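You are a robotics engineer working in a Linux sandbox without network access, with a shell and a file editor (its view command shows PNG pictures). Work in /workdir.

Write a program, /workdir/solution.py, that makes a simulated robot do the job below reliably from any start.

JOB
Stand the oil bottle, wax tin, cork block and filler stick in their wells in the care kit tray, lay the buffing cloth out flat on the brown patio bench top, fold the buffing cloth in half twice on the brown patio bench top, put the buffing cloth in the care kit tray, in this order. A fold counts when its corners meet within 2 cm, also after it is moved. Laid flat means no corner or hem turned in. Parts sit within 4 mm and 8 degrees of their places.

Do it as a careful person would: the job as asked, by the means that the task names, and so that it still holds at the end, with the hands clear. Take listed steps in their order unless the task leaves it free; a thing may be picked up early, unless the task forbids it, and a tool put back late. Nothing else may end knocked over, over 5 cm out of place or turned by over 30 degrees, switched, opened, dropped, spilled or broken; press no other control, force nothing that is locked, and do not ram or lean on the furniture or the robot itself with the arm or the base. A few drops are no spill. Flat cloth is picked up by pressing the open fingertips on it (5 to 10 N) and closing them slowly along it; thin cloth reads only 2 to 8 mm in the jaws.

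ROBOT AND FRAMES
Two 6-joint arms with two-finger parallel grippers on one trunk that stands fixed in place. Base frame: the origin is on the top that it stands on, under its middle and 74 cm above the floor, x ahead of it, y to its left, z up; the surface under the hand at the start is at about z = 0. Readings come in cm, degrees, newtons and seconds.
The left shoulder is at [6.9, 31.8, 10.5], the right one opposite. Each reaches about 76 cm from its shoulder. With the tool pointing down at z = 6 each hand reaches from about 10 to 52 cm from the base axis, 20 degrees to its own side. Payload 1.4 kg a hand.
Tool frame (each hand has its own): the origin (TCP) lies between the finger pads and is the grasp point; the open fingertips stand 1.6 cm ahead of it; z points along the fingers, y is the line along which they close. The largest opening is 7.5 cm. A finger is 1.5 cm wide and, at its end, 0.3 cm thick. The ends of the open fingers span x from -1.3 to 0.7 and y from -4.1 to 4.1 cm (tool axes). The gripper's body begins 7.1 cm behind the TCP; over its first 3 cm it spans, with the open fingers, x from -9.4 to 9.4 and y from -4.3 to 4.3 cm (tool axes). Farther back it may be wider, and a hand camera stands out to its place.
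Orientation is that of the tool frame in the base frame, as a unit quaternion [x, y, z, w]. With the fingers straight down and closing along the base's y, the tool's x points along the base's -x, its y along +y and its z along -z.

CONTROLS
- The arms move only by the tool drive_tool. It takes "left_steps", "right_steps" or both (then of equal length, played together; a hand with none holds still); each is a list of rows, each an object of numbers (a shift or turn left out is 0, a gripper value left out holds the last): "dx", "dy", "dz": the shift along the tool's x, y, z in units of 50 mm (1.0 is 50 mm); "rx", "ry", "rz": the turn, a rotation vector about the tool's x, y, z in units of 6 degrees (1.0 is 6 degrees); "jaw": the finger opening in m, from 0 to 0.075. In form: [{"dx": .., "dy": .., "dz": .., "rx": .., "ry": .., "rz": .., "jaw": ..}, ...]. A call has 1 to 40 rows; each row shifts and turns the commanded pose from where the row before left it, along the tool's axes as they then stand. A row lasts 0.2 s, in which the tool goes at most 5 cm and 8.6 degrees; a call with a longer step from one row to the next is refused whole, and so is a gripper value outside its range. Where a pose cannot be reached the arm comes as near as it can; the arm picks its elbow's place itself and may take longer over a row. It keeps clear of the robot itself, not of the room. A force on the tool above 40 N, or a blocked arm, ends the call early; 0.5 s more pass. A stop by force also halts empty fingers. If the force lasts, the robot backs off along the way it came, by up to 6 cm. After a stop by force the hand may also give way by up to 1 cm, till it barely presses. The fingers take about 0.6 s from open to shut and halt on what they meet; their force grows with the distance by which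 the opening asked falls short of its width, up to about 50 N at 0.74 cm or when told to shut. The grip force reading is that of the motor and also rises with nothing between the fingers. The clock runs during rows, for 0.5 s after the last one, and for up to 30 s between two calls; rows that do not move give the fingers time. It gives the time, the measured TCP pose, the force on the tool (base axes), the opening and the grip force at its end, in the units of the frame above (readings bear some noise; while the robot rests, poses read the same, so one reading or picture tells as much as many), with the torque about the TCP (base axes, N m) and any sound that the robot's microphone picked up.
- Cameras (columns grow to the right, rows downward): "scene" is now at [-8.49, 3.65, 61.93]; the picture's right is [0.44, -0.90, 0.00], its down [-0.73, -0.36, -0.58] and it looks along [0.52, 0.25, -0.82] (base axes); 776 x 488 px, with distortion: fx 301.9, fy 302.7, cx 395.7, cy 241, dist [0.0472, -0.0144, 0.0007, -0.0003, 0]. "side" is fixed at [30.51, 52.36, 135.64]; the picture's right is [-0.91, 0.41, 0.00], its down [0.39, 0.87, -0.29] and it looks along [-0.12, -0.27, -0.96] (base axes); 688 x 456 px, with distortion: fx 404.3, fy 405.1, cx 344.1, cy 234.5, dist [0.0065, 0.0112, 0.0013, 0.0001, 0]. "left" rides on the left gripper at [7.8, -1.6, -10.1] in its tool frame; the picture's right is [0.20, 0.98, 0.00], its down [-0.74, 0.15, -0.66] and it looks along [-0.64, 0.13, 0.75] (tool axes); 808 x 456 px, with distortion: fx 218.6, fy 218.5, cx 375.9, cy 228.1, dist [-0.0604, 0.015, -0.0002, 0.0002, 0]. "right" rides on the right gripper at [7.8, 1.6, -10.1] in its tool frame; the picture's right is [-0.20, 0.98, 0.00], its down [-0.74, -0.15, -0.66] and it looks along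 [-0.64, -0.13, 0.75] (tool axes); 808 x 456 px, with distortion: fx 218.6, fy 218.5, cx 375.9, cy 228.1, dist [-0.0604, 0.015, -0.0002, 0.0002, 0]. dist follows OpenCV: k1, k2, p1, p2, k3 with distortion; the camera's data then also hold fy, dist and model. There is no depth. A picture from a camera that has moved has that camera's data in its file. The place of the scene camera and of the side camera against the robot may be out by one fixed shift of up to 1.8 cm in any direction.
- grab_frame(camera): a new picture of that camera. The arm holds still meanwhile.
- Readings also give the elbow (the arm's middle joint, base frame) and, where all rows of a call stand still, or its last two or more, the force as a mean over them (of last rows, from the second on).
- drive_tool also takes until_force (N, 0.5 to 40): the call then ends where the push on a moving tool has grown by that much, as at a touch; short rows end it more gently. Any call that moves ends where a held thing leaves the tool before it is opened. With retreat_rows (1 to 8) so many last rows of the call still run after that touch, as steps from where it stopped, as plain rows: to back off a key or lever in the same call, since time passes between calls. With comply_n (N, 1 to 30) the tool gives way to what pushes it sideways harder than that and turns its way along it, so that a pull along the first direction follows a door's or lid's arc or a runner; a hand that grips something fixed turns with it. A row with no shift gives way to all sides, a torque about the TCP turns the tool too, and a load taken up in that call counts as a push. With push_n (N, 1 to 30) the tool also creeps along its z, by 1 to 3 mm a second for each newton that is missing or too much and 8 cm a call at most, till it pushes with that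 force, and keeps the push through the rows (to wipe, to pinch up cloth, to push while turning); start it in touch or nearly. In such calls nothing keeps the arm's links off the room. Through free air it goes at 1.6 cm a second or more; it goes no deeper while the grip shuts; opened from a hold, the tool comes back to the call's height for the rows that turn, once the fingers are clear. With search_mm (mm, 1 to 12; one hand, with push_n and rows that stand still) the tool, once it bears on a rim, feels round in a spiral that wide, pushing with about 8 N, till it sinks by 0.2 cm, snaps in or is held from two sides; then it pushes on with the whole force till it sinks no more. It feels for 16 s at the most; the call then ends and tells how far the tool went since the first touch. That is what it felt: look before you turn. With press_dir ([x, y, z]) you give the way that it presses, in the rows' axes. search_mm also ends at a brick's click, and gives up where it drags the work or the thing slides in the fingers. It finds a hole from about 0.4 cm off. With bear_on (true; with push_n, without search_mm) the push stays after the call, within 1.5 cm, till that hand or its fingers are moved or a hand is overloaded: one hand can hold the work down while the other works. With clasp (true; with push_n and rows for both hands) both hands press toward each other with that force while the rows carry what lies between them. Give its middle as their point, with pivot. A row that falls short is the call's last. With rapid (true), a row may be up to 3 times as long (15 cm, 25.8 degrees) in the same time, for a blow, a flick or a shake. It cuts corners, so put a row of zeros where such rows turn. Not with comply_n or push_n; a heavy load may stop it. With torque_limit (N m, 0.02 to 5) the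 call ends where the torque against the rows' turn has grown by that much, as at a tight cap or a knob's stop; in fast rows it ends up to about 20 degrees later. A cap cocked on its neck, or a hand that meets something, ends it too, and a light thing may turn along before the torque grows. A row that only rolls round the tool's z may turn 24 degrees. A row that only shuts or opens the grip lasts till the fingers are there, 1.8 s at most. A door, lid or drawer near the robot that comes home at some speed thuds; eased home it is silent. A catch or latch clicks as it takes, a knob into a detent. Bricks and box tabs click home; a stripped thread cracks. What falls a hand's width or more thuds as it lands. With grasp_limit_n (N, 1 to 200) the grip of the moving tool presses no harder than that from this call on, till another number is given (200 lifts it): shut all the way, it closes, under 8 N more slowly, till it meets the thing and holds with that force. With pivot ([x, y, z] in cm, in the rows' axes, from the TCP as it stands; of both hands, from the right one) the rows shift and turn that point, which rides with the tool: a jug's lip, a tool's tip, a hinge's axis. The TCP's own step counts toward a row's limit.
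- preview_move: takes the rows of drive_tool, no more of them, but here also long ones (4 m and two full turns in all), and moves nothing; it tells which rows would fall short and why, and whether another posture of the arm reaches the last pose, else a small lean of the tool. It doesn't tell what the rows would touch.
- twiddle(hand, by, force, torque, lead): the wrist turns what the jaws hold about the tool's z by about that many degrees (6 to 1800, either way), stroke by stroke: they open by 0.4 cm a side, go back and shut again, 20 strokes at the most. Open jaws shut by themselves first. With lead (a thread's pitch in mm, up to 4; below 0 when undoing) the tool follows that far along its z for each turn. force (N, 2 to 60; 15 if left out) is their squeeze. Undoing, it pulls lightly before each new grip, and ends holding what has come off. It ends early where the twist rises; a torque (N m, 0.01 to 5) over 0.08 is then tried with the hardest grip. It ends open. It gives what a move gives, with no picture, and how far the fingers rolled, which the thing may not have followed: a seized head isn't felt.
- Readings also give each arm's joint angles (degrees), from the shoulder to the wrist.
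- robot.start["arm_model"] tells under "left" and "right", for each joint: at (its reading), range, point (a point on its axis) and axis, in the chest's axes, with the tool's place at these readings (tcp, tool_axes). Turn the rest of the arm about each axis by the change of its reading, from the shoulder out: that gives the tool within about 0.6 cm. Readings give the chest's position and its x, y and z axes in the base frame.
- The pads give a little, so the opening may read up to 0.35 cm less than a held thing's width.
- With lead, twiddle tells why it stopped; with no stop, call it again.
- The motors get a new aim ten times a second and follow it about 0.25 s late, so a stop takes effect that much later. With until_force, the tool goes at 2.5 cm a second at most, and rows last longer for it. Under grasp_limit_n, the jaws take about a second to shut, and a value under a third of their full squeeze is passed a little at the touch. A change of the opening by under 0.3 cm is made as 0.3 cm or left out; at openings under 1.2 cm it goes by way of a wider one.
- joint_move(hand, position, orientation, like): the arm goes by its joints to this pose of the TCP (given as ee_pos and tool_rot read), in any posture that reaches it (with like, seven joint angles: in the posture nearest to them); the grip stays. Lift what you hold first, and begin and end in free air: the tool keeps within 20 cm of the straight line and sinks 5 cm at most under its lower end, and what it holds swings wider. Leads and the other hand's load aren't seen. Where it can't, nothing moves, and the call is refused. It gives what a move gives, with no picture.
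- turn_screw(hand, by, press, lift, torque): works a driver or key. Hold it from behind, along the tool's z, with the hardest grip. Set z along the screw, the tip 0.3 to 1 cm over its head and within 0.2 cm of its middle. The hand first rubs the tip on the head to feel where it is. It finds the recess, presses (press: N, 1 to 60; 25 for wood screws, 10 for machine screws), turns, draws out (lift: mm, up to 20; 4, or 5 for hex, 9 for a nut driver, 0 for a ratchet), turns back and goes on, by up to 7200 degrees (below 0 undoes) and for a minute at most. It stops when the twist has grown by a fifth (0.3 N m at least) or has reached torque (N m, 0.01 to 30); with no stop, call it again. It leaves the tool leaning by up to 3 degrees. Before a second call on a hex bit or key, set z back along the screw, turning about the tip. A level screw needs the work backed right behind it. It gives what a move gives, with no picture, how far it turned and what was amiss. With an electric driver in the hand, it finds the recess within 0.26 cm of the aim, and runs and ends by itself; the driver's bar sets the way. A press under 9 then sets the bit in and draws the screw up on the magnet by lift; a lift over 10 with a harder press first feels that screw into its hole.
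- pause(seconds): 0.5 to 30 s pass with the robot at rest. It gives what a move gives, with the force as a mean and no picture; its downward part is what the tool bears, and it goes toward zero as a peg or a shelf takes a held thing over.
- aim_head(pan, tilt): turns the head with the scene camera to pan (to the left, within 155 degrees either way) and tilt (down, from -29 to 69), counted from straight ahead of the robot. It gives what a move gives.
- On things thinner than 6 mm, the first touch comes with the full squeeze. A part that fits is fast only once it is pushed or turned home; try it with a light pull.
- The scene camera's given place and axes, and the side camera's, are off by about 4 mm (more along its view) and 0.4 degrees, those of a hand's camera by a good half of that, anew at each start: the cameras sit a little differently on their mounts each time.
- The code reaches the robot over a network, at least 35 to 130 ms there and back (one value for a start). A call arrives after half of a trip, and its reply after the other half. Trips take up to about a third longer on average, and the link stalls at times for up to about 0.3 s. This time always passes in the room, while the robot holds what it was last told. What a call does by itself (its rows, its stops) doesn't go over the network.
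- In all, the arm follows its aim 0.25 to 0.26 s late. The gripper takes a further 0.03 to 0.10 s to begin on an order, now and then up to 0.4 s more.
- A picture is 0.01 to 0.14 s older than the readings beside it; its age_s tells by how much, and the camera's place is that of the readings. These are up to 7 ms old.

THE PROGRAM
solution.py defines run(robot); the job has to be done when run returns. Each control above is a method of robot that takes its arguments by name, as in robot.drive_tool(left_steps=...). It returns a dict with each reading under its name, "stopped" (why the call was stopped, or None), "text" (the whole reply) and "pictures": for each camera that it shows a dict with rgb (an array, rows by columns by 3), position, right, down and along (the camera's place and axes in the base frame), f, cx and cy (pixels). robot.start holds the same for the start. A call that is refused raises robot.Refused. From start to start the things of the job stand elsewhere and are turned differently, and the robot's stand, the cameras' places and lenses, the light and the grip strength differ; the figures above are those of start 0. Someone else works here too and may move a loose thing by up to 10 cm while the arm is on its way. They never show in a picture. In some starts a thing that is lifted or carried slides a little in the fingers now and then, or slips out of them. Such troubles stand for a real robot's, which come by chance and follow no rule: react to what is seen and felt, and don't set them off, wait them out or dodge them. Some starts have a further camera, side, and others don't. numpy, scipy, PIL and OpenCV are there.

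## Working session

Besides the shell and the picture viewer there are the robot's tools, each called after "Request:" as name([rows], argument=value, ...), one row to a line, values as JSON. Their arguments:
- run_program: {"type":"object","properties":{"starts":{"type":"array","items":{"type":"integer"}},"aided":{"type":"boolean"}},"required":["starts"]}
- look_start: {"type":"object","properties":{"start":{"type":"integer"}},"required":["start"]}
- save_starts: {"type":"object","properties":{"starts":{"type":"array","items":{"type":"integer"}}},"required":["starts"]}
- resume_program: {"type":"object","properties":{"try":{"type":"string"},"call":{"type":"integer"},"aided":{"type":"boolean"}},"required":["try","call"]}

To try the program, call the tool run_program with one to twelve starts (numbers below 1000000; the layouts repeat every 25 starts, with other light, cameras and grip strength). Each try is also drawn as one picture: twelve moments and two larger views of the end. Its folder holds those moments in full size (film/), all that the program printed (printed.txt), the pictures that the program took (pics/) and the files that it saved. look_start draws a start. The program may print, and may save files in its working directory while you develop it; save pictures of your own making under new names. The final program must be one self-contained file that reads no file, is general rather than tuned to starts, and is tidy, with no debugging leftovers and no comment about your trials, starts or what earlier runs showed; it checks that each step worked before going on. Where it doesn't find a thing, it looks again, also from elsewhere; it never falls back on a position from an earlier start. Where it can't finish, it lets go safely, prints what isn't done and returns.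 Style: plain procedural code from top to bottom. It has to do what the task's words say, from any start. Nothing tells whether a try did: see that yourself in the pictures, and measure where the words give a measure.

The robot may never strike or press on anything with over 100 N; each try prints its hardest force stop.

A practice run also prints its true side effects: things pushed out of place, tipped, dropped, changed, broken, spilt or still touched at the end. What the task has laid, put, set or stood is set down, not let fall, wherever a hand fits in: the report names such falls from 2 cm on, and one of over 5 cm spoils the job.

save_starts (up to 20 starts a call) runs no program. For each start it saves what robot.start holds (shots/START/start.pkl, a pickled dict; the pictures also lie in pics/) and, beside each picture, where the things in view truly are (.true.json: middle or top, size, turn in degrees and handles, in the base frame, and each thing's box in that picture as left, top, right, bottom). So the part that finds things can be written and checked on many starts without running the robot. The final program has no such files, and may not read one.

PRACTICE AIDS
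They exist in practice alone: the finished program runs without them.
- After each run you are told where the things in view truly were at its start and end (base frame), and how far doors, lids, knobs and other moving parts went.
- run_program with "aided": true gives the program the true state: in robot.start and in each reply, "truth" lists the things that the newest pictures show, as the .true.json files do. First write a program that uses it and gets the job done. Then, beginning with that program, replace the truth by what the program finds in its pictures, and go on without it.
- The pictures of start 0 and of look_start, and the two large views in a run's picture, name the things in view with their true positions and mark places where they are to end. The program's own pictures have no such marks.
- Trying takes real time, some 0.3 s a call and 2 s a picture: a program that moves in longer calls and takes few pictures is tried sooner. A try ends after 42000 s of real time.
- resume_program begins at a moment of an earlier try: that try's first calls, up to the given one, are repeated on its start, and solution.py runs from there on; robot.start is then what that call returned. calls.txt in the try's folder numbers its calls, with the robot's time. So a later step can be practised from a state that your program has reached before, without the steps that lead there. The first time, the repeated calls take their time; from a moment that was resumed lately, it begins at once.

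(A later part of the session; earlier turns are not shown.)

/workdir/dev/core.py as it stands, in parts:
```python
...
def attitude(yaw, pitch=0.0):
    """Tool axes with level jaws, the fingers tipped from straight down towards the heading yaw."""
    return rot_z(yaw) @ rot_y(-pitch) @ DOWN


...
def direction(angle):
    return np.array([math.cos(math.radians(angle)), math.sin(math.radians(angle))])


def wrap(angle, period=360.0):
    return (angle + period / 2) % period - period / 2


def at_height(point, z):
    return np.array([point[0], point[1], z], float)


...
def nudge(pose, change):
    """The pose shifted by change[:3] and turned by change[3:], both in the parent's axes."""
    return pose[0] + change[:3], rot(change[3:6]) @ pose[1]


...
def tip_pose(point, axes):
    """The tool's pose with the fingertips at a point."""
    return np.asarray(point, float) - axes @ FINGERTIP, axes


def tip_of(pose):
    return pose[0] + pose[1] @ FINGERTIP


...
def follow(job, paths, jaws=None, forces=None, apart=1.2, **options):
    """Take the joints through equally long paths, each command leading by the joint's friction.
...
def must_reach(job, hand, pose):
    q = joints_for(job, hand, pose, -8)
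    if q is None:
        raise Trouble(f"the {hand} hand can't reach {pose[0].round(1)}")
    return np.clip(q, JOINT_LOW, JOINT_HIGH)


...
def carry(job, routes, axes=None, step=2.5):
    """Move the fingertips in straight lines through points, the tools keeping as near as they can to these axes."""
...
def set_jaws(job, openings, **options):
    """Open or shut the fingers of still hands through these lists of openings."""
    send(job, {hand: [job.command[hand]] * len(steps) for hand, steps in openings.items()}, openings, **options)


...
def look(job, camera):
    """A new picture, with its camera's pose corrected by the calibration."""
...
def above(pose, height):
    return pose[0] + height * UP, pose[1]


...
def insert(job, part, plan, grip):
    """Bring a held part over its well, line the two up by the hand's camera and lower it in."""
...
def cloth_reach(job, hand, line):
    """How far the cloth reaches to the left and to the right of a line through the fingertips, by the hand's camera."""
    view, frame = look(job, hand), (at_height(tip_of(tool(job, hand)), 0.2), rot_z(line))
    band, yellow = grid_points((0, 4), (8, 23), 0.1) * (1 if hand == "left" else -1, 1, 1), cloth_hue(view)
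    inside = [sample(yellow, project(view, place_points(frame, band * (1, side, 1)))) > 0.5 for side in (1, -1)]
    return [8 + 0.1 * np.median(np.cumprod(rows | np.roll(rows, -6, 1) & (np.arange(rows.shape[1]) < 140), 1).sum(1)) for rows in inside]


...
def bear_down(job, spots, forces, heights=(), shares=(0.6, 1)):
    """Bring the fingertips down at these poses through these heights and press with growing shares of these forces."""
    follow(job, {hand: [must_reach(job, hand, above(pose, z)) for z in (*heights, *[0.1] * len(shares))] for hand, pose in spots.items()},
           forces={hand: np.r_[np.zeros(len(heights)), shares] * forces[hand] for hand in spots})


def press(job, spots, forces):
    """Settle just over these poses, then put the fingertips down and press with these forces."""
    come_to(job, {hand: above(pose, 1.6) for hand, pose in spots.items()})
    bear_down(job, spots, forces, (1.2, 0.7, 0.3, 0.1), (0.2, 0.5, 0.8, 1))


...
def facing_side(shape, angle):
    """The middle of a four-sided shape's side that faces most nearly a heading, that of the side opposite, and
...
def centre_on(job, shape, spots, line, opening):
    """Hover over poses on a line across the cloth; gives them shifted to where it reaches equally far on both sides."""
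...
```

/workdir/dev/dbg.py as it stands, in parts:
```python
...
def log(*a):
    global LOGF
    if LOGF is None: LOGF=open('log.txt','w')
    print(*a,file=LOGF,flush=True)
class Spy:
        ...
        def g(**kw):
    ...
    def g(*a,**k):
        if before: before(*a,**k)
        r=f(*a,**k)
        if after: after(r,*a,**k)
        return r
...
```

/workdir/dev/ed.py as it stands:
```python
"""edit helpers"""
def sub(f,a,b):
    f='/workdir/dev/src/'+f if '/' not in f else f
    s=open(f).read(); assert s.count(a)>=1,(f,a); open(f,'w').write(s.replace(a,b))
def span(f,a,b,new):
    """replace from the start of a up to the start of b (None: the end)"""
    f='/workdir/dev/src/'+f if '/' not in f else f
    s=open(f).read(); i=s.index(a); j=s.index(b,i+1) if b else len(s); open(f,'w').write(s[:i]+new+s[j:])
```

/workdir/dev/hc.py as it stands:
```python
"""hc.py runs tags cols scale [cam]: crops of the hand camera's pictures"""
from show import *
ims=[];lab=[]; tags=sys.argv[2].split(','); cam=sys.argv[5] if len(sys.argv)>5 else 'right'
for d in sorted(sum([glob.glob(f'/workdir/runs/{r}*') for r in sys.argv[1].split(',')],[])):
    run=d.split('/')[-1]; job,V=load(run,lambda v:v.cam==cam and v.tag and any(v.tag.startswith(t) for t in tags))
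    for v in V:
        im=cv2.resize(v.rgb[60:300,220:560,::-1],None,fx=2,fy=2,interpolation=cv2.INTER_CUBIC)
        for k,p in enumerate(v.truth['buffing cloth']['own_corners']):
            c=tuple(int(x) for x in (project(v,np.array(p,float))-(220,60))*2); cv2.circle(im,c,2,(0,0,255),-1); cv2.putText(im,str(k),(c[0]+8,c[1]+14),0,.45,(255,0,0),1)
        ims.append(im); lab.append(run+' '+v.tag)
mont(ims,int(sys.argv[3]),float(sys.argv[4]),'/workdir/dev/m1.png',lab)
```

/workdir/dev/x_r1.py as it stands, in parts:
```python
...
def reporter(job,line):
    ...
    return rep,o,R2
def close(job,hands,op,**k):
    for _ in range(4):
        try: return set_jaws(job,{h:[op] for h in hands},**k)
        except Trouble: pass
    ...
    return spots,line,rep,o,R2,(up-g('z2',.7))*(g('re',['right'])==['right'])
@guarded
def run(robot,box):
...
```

View /workdir/dev/m1.png

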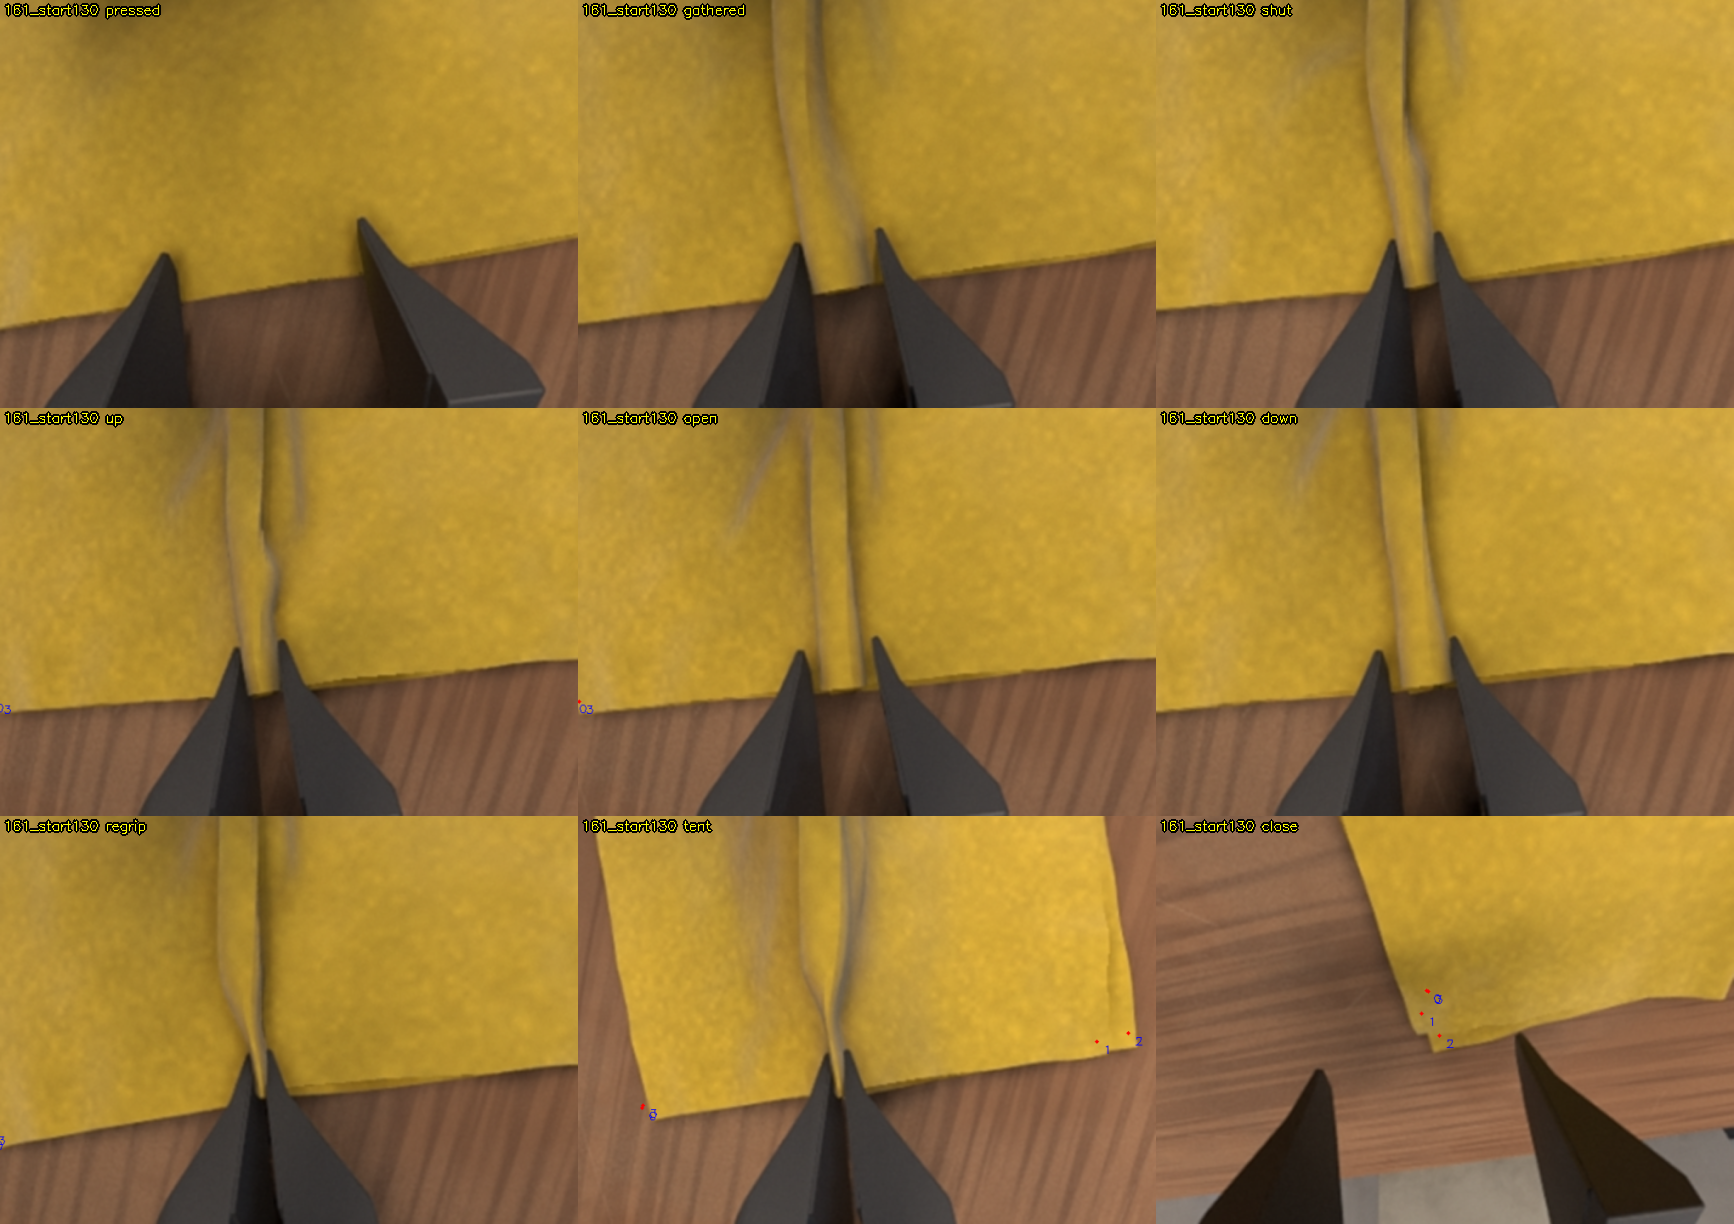

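```bash
cd /workdir; python3 - <<'EOF'
import sys; sys.path.insert(0,'dev')
from ed import *
span('/workdir/dev/x_r1.py',"def close(","@guarded","""def ease(job,spots,zs): follow(job,{h:[must_reach(job,h,above(p,z)) for z in zs] for h,p in spots.items()})
def grip(job,shape,g):
    fold,hems,angle=facing_side(shape,125); line=wrap(angle-180); op=g('op',7.4); F=g('F',20.); F2=g('F2',14.)
    rep,o,R2=reporter(job,line); both=lambda v:dict.fromkeys(HANDS,v)
    spots={"left":tip_pose(at_height(fold+g('inL',1.4)*direction(line),0),attitude(line,30)),"right":tip_pose(at_height(hems-g('inR',1.7)*direction(line),g('zR',.3)),attitude(line,-39))}
    spots={h:nudge(p,(*g('bias',{'left':.3,'right':0})[h]*direction(line+90),0,0,0,0)) for h,p in centre_on(job,shape,spots,line,op).items()}
    def reach(): log('  reach',[np.round(cloth_reach(job,h,line),1) for h in HANDS])
    press(job,spots,both(F)); rep('pressed'); reach()
    set_jaws(job,both([op-g('gather',3.5)]),grasp_limit_n=200); rep('gathered'); reach()
    ease(job,spots,(.1,.4,1.,1.4)); set_jaws(job,both([g('op2',7.4)])); rep('open')
    bear_down(job,spots,both(F2),(1.2,.7,.3,.1),(.2,.5,.8,1)); rep('down'); reach()
    set_jaws(job,both([g('g2',2.3)])); rep('second'); reach()
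    bear_down(job,spots,both(g('F3',3.)),(),(2,1,1)); rep('eased')
    set_jaws(job,both([0]),grasp_limit_n=g('lim',200)); rep('shut'); reach()
    return spots,line,rep,o,R2,0
""")
EOF
cp dev/x_r1.py solution.py; printf "run='125_start130',call=7\n" > dev/queue.txt
```

```text
(no output)
```

Request:
resume_program(try="125_start130", call=357, aided=true)

```text
start 130: the program ran to its end; ended at 742 s after 52 calls; force stops 0; side effects: none; picture: runs/162_start130/film.png
truly, at the start (base frame, cm): worktop oil bottle middle [50.2, 34.7, 5.2], turned 119.0 degrees; wax tin middle [39.8, -10.5, 1.9], turned -20.0 degrees; cork block middle [54.2, 0.0, 1.9], turned 137.0 degrees; filler stick middle [59.3, 22.9, 3.4], turned 0.0 degrees; buffing cloth middle [9.4, 66.1, 2.1], its own corners [[22.5, 68.5, 0.4], [10.2, 70.7, 0.1], [-3.1, 69.0, 0.1], [5.3, 56.1, 0.1]], 20% lying open; brown patio bench top top [27.0, -15.0, 0.0], turned -90.0 degrees; care kit tray top [28.6, 17.0, 0.6], turned -90.0 degrees; care kit tray middle [32.5, 17.0, 1.8], turned 90.0 degrees
truly, at the end (base frame, cm): worktop oil bottle middle [44.7, 8.1, 5.8], turned 55.0 degrees; wax tin middle [44.5, 14.8, 2.5], turned -19.0 degrees; cork block middle [44.6, 21.9, 2.5], turned -90.0 degrees; filler stick middle [44.7, 26.8, 4.0], turned -13.0 degrees; buffing cloth middle [31.1, -21.1, 0.5], its own corners [[38.8, -30.5, 0.1], [38.8, -28.9, 0.5], [40.4, -28.3, 1.1], [38.8, -30.4, 0.3]], 26% lying open; brown patio bench top top [27.0, -15.0, 0.0], turned -90.0 degrees; care kit tray top [28.6, 17.0, 0.6], turned -90.0 degrees; care kit carton middle [4.5, -61.0, 5.5], turned 96.0 degrees
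```

```bash
cd /workdir; tail -n +9 runs/162*/log.txt; cd dev; python3 hc.py 162 gathered,open,down,second,eased,shut,tent,close 4 0.65
```

```text
   C [[23.8, -35.0, 0.3], [55.7, -20.5, 0.3], [56.4, -20.6, 0.2], [24.1, -34.9, 0.1]]
  press {'left': 20.0, 'right': 20.0} (array([-0.4,  0.2, -0.1]), [2.6, -1.6, 23.3]) (array([ 0. , -0.1, -0.1]), [0.2, -0.7, 23.4])
pressed   near [-18.   -0.6   0.3] [-17.6  -0.7   0.1] far [17.1 -0.8  0.3] [17.7 -1.2  0.2] | imb top -0.9 bot 0.0 span 35.0 35.3 p 0.14 w [7.38, 7.36] z [-0.1, 0.2] 
  reach [array([16.1, 18.4]), array([17.5, 17.6])]
gathered  near [-16.3  -0.8   0.3] [-16.   -0.8   0.1] far [15.2 -0.9  0.3] [15.8 -1.3  0.2] | imb top -1.1 bot -0.2 span 31.5 31.8 p 0.14 w [3.75, 3.75] z [-0.2, 0.2] 
  reach [array([14.6, 16.5]), array([15.8, 15.9])]
open      near [-16.5  -0.7   0.3] [-16.2  -0.7   0.1] far [15.1 -0.9  0.3] [15.6 -1.3  0.2] | imb top -1.5 bot -0.7 span 31.6 31.8 p 0.09 w [7.41, 7.42] z [1.6, 1.5] 
down      near [-16.6  -0.7   0.3] [-16.3  -0.7   0.1] far [15.  -0.9  0.3] [15.5 -1.3  0.2] | imb top -1.6 bot -0.8 span 31.6 31.8 p 0.09 w [7.41, 7.41] z [0.1, 0.3] 
  reach [array([15.4, 17.4]), array([15.6, 16.3])]
second    near [-14.2  -0.7   0.3] [-13.9  -0.7   0.1] far [12.6 -0.9  0.3] [13.2 -1.3  0.2] | imb top -1.6 bot -0.7 span 26.8 27.0 p 0.14 w [2.25, 2.29] z [0.3, 0.2] 
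  reach [array([13.1, 14.7]), array([13.3, 13.7])]
eased     near [-14.2  -0.7   0.3] [-13.8  -0.7   0.1] far [12.6 -0.9  0.4] [13.2 -1.3  0.2] | imb top -1.6 bot -0.7 span 26.8 27.0 p 0.14 w [2.21, 2.25] z [0.8, 0.8] 
shut      near [-14.1  -0.4   0.3] [-13.9  -0.4   0.1] far [12.1 -0.2  0.4] [13.2 -0.4  0.4] | imb top -2.0 bot -0.7 span 26.2 27.1 p 0.45 w [0.72, 0.45] z [0.9, 0.8] 
  reach [array([13.8, 15.3]), array([13.7, 13.9])]
tent      near [-11.5  -1.    0.3] [-11.2  -1.    0.1] far [ 9.9 -0.4  0.4] [11.  -0.6  0.5] | imb top -1.6 bot -0.2 span 21.3 22.2 p 0.45 w [0.69, 0.45] z [6.6, 6.7] 
reach [array([12. , 12.5]), array([11.6, 11.3])]
@2 hang call 44 t 722 open 0.09 pairs [0.5 2.  2.6 3.  3.4 3.7] w [0.48, 0.45]
   C [[62.5, -30.1, 6.6], [64.9, -28.7, 7.6], [65.4, -27.9, 5.8], [62.7, -29.7, 6.7]]
@3 fold call 49 t 738 open 0.26 cover 0.27 sides [16.5 17.6 19.5 19.4] gaps [0.3 0.5 0.5 2. ] pairs [0.2 1.5 1.6 1.8 2.8 2.9] w [3.98, 3.94]
   C [[38.8, -30.5, 0.1], [38.8, -28.9, 0.5], [40.4, -28.3, 1.1], [38.8, -30.4, 0.3]]
END nearTop-> [0.  0.1 0.2] [0.  1.6 0.4] [1.6 2.2 1. ]
CLOTH close  [[38.8, -30.5, 0.1], [38.8, -28.9, 0.5], [40.4, -28.3, 1.1], [38.8, -30.4, 0.3]] 0.26 t 742.4 calls 52
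```

View /workdir/dev/m1.png

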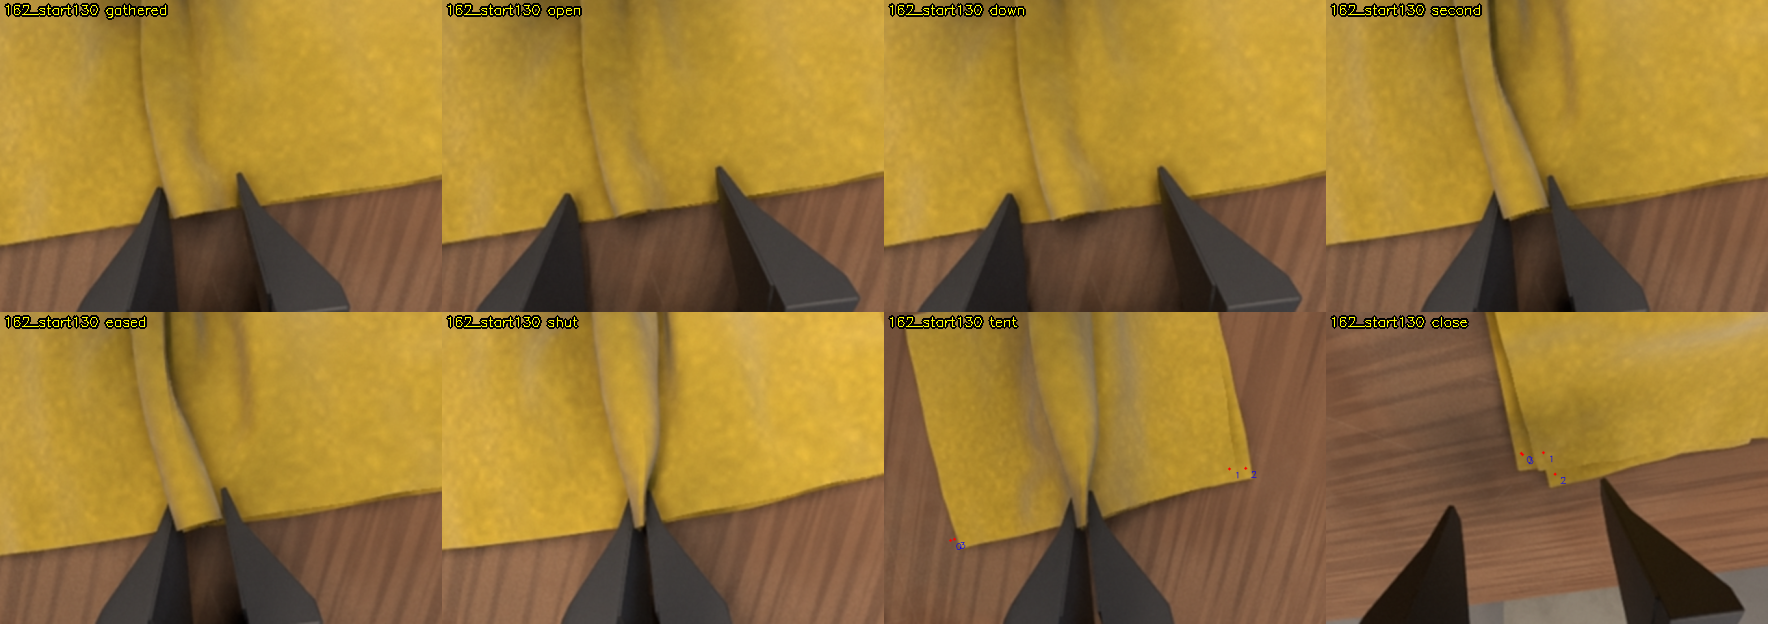

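```bash
cd /workdir; python3 - <<'EOF'
import sys; sys.path.insert(0,'dev')
from ed import *
span('/workdir/dev/x_r1.py',"def grip(","@guarded","""def grip(job,shape,g):
    fold,hems,angle=facing_side(shape,125); line=wrap(angle-180); op=g('op',7.4); F=g('F',20.); F2=g('F2',14.); opL=g('opL',4.4); sag=g('sag',2.4)
    rep,o,R2=reporter(job,line); both=lambda v:dict.fromkeys(HANDS,v)
    spots={"left":tip_pose(at_height(fold+g('inL',1.1)*direction(line),0),attitude(line,30)),"right":tip_pose(at_height(hems-g('inR',1.7)*direction(line),g('zR',.3)),attitude(line,-39))}
    spots={h:nudge(p,(*g('bias',{'left':-.2,'right':0})[h]*direction(line+90),0,0,0,0)) for h,p in centre_on(job,shape,spots,line,op).items()}
    left,right=({h:spots[h]} for h in HANDS)
    def reach(): log('  reach',[np.round(cloth_reach(job,h,line),1) for h in HANDS])
    set_jaws(job,{'left':[opL]})
    press(job,spots,{'left':g('FL',12.),'right':F}); rep('pressed'); reach()
    set_jaws(job,{'left':[g('gL',1.3)],'right':[op-g('gather',3.5)]},grasp_limit_n=200); rep('gathered'); look(job,'left','gathered'); reach()
    bear_down(job,spots,both(3.),(),(2,1,1)); set_jaws(job,{'left':[0]})
    ease(job,right,(.4,1.,1.4)); set_jaws(job,{'right':[g('op2',7.4)]}); rep('open')
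    carry(job,{'left':[at_height(tip_of(spots['left']),sag)]},step=1); look(job,'left','up')
    bear_down(job,right,both(F2),(1.2,.7,.3,.1),(.2,.5,.8,1)); rep('down'); reach()
    set_jaws(job,{'right':[g('g2',2.3)]}); rep('second'); reach()
    bear_down(job,right,both(g('F3',3.)),(),(2,1,1))
    set_jaws(job,{'right':[0]},grasp_limit_n=g('lim',200)); rep('shut'); reach()
    return spots,line,rep,o,R2,sag
""")
EOF
cp dev/x_r1.py solution.py; printf "run='125_start130',call=7\n" > dev/queue.txt
```

```text
(no output)
```

Request:
resume_program(try="125_start130", call=357, aided=true)

```text
start 130: the program ran to its end; ended at 750 s after 57 calls; force stops 0; side effects: none; picture: runs/163_start130/film.png
truly, at the start (base frame, cm): worktop oil bottle middle [50.2, 34.7, 5.2], turned 119.0 degrees; wax tin middle [39.8, -10.5, 1.9], turned -20.0 degrees; cork block middle [54.2, 0.0, 1.9], turned 137.0 degrees; filler stick middle [59.3, 22.9, 3.4], turned 0.0 degrees; buffing cloth middle [9.4, 66.1, 2.1], its own corners [[22.5, 68.5, 0.4], [10.2, 70.7, 0.1], [-3.1, 69.0, 0.1], [5.3, 56.1, 0.1]], 20% lying open; brown patio bench top top [27.0, -15.0, 0.0], turned -90.0 degrees; care kit tray top [28.6, 17.0, 0.6], turned -90.0 degrees; care kit tray middle [32.5, 17.0, 1.8], turned 90.0 degrees
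truly, at the end (base frame, cm): worktop oil bottle middle [44.7, 8.1, 5.8], turned 55.0 degrees; wax tin middle [44.5, 14.8, 2.5], turned -19.0 degrees; cork block middle [44.6, 21.9, 2.5], turned -90.0 degrees; filler stick middle [44.7, 26.8, 4.0], turned -13.0 degrees; buffing cloth middle [34.3, -22.6, 0.4], its own corners [[41.8, -31.6, 0.1], [41.5, -31.6, 0.4], [43.5, -30.6, 1.0], [41.9, -31.5, 0.2]], 27% lying open; brown patio bench top top [27.0, -15.0, 0.0], turned -90.0 degrees; care kit tray top [28.6, 17.0, 0.6], turned -90.0 degrees
```

```bash
cd /workdir; tail -n +9 runs/163*/log.txt; cd dev; python3 hc.py 163 gathered,open,down,second,eased,shut,tent,close 4 0.65
```

```text
   C [[23.8, -35.0, 0.3], [55.7, -20.5, 0.3], [56.4, -20.6, 0.2], [24.1, -34.9, 0.1]]
  press {'left': 12.0, 'right': 20.0} (array([ 0.1, -0. ,  0.3]), [0.7, -2.3, 17.5]) (array([ 0.1, -0.2, -0.1]), [3.5, -1.1, 21.9])
pressed   near [-18.   -0.6   0.3] [-17.7  -0.6   0.1] far [17.  -0.8  0.3] [17.6 -1.1  0.2] | imb top -1.0 bot -0.1 span 35.0 35.3 p 0.14 w [4.39, 7.38] z [0.3, 0.2] 
  reach [array([18.7, 18.9]), array([17.5, 17.6])]
gathered  near [-16.5  -0.7   0.3] [-16.1  -0.7   0.1] far [15.2 -1.1  0.3] [15.9 -1.4  0.2] | imb top -1.2 bot -0.3 span 31.7 32.0 p 0.16 w [1.19, 3.76] z [0.3, 0.2] 
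  reach [array([16.6, 17. ]), array([15.8, 16. ])]
open      near [-16.5  -0.9   0.3] [-16.2  -0.9   0.1] far [15.2 -1.2  0.3] [15.8 -1.6  0.2] | imb top -1.3 bot -0.4 span 31.7 32.0 p 0.14 w [0.38, 7.42] z [0.9, 1.5] 
down      near [-16.5  -0.4   0.3] [-16.2  -0.5   0.1] far [15.2 -0.8  0.3] [15.8 -1.2  0.2] | imb top -1.3 bot -0.4 span 31.7 32.0 p 0.14 w [0.36, 7.41] z [1.4, 0.3] 
  reach [array([18.2, 18.4]), array([15.8, 16.2])]
second    near [-13.9  -2.2   0.3] [-13.6  -2.1   0.1] far [12.2 -2.8  0.4] [12.9 -3.2  0.3] | imb top -1.7 bot -0.7 span 26.2 26.5 p 0.16 w [0.36, 2.21] z [1.4, 0.3] 
  reach [array([14.8, 17.5]), array([14. , 14.4])]
shut      near [-14.   -2.5   0.3] [-13.6  -2.5   0.1] far [11.5 -3.4  0.3] [12.8 -3.5  0.4] | imb top -2.5 bot -0.9 span 25.5 26.4 p 0.45 w [0.36, 0.46] z [1.5, 0.8] 
  reach [array([11.2, 17.4]), array([14.4, 14.8])]
tent      near [-11.9  -2.    0.3] [-11.6  -2.    0.1] far [ 9.9 -2.7  0.2] [11.2 -2.9  0.5] | imb top -2.0 bot -0.5 span 21.8 22.8 p 0.52 w [0.36, 0.46] z [7.6, 5.6] 
reach [array([11.3, 14.9]), array([12.7, 12.4])]
@2 hang call 49 t 730 open 0.09 pairs [0.2 2.7 2.9 3.1 3.7 3.8] w [0.34, 0.46]
   C [[64.2, -32.3, 5.8], [67.0, -31.9, 7.1], [67.6, -30.9, 4.7], [64.4, -32.2, 5.9]]
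@3 fold call 54 t 746 open 0.27 cover 0.28 sides [18.1 18.2 19.6 18.3] gaps [0.5 0.4 0.1 1.2] pairs [0.2 0.4 0.5 2.  2.2 2.3] w [4.04, 3.98]
   C [[41.8, -31.6, 0.1], [41.5, -31.6, 0.4], [43.5, -30.6, 1.0], [41.9, -31.5, 0.2]]
END nearTop-> [0.1 0.1 0.1] [-0.3  0.   0.3] [1.7 1.  0.9]
CLOTH close  [[41.8, -31.6, 0.1], [41.5, -31.6, 0.4], [43.5, -30.6, 1.0], [41.9, -31.5, 0.2]] 0.27 t 750.4 calls 57
```

View /workdir/dev/m1.png

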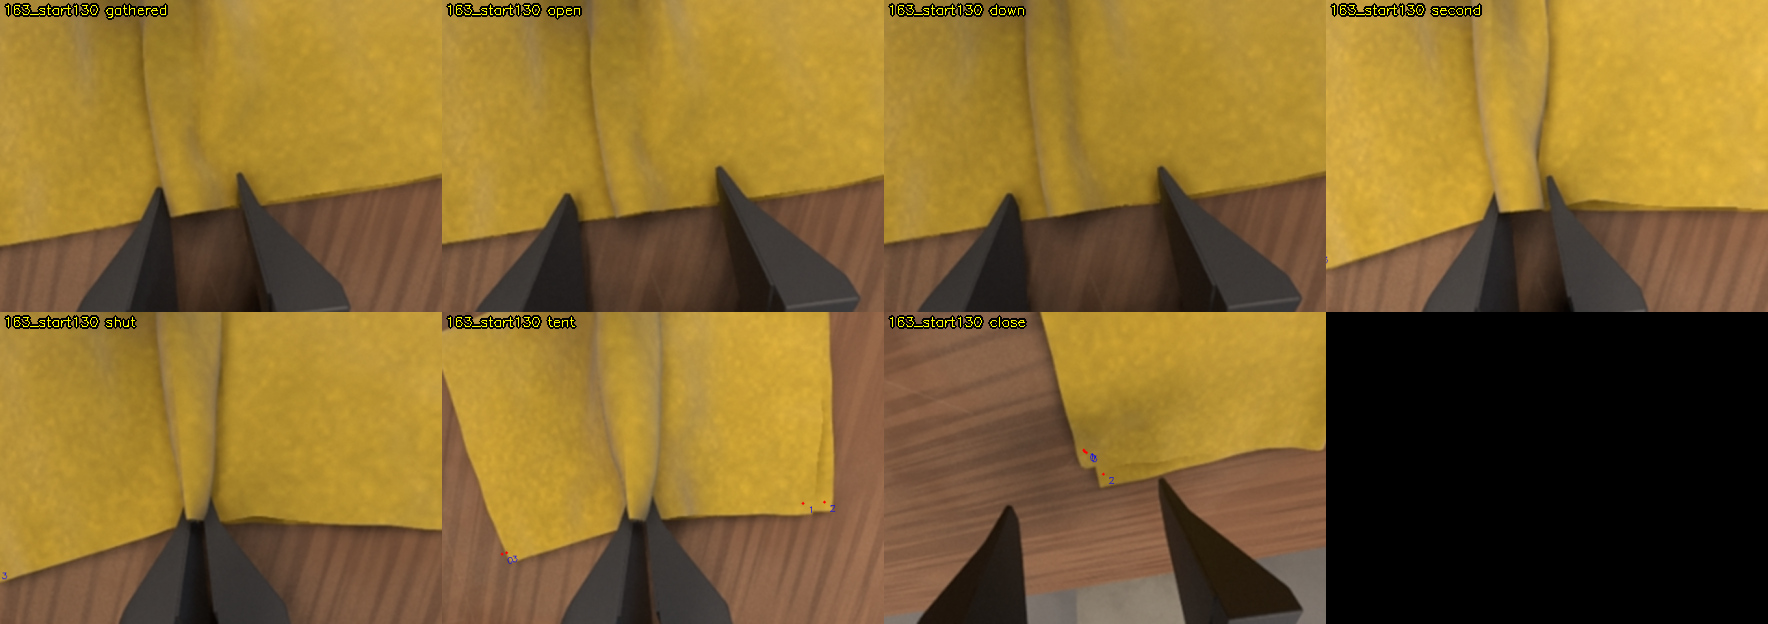

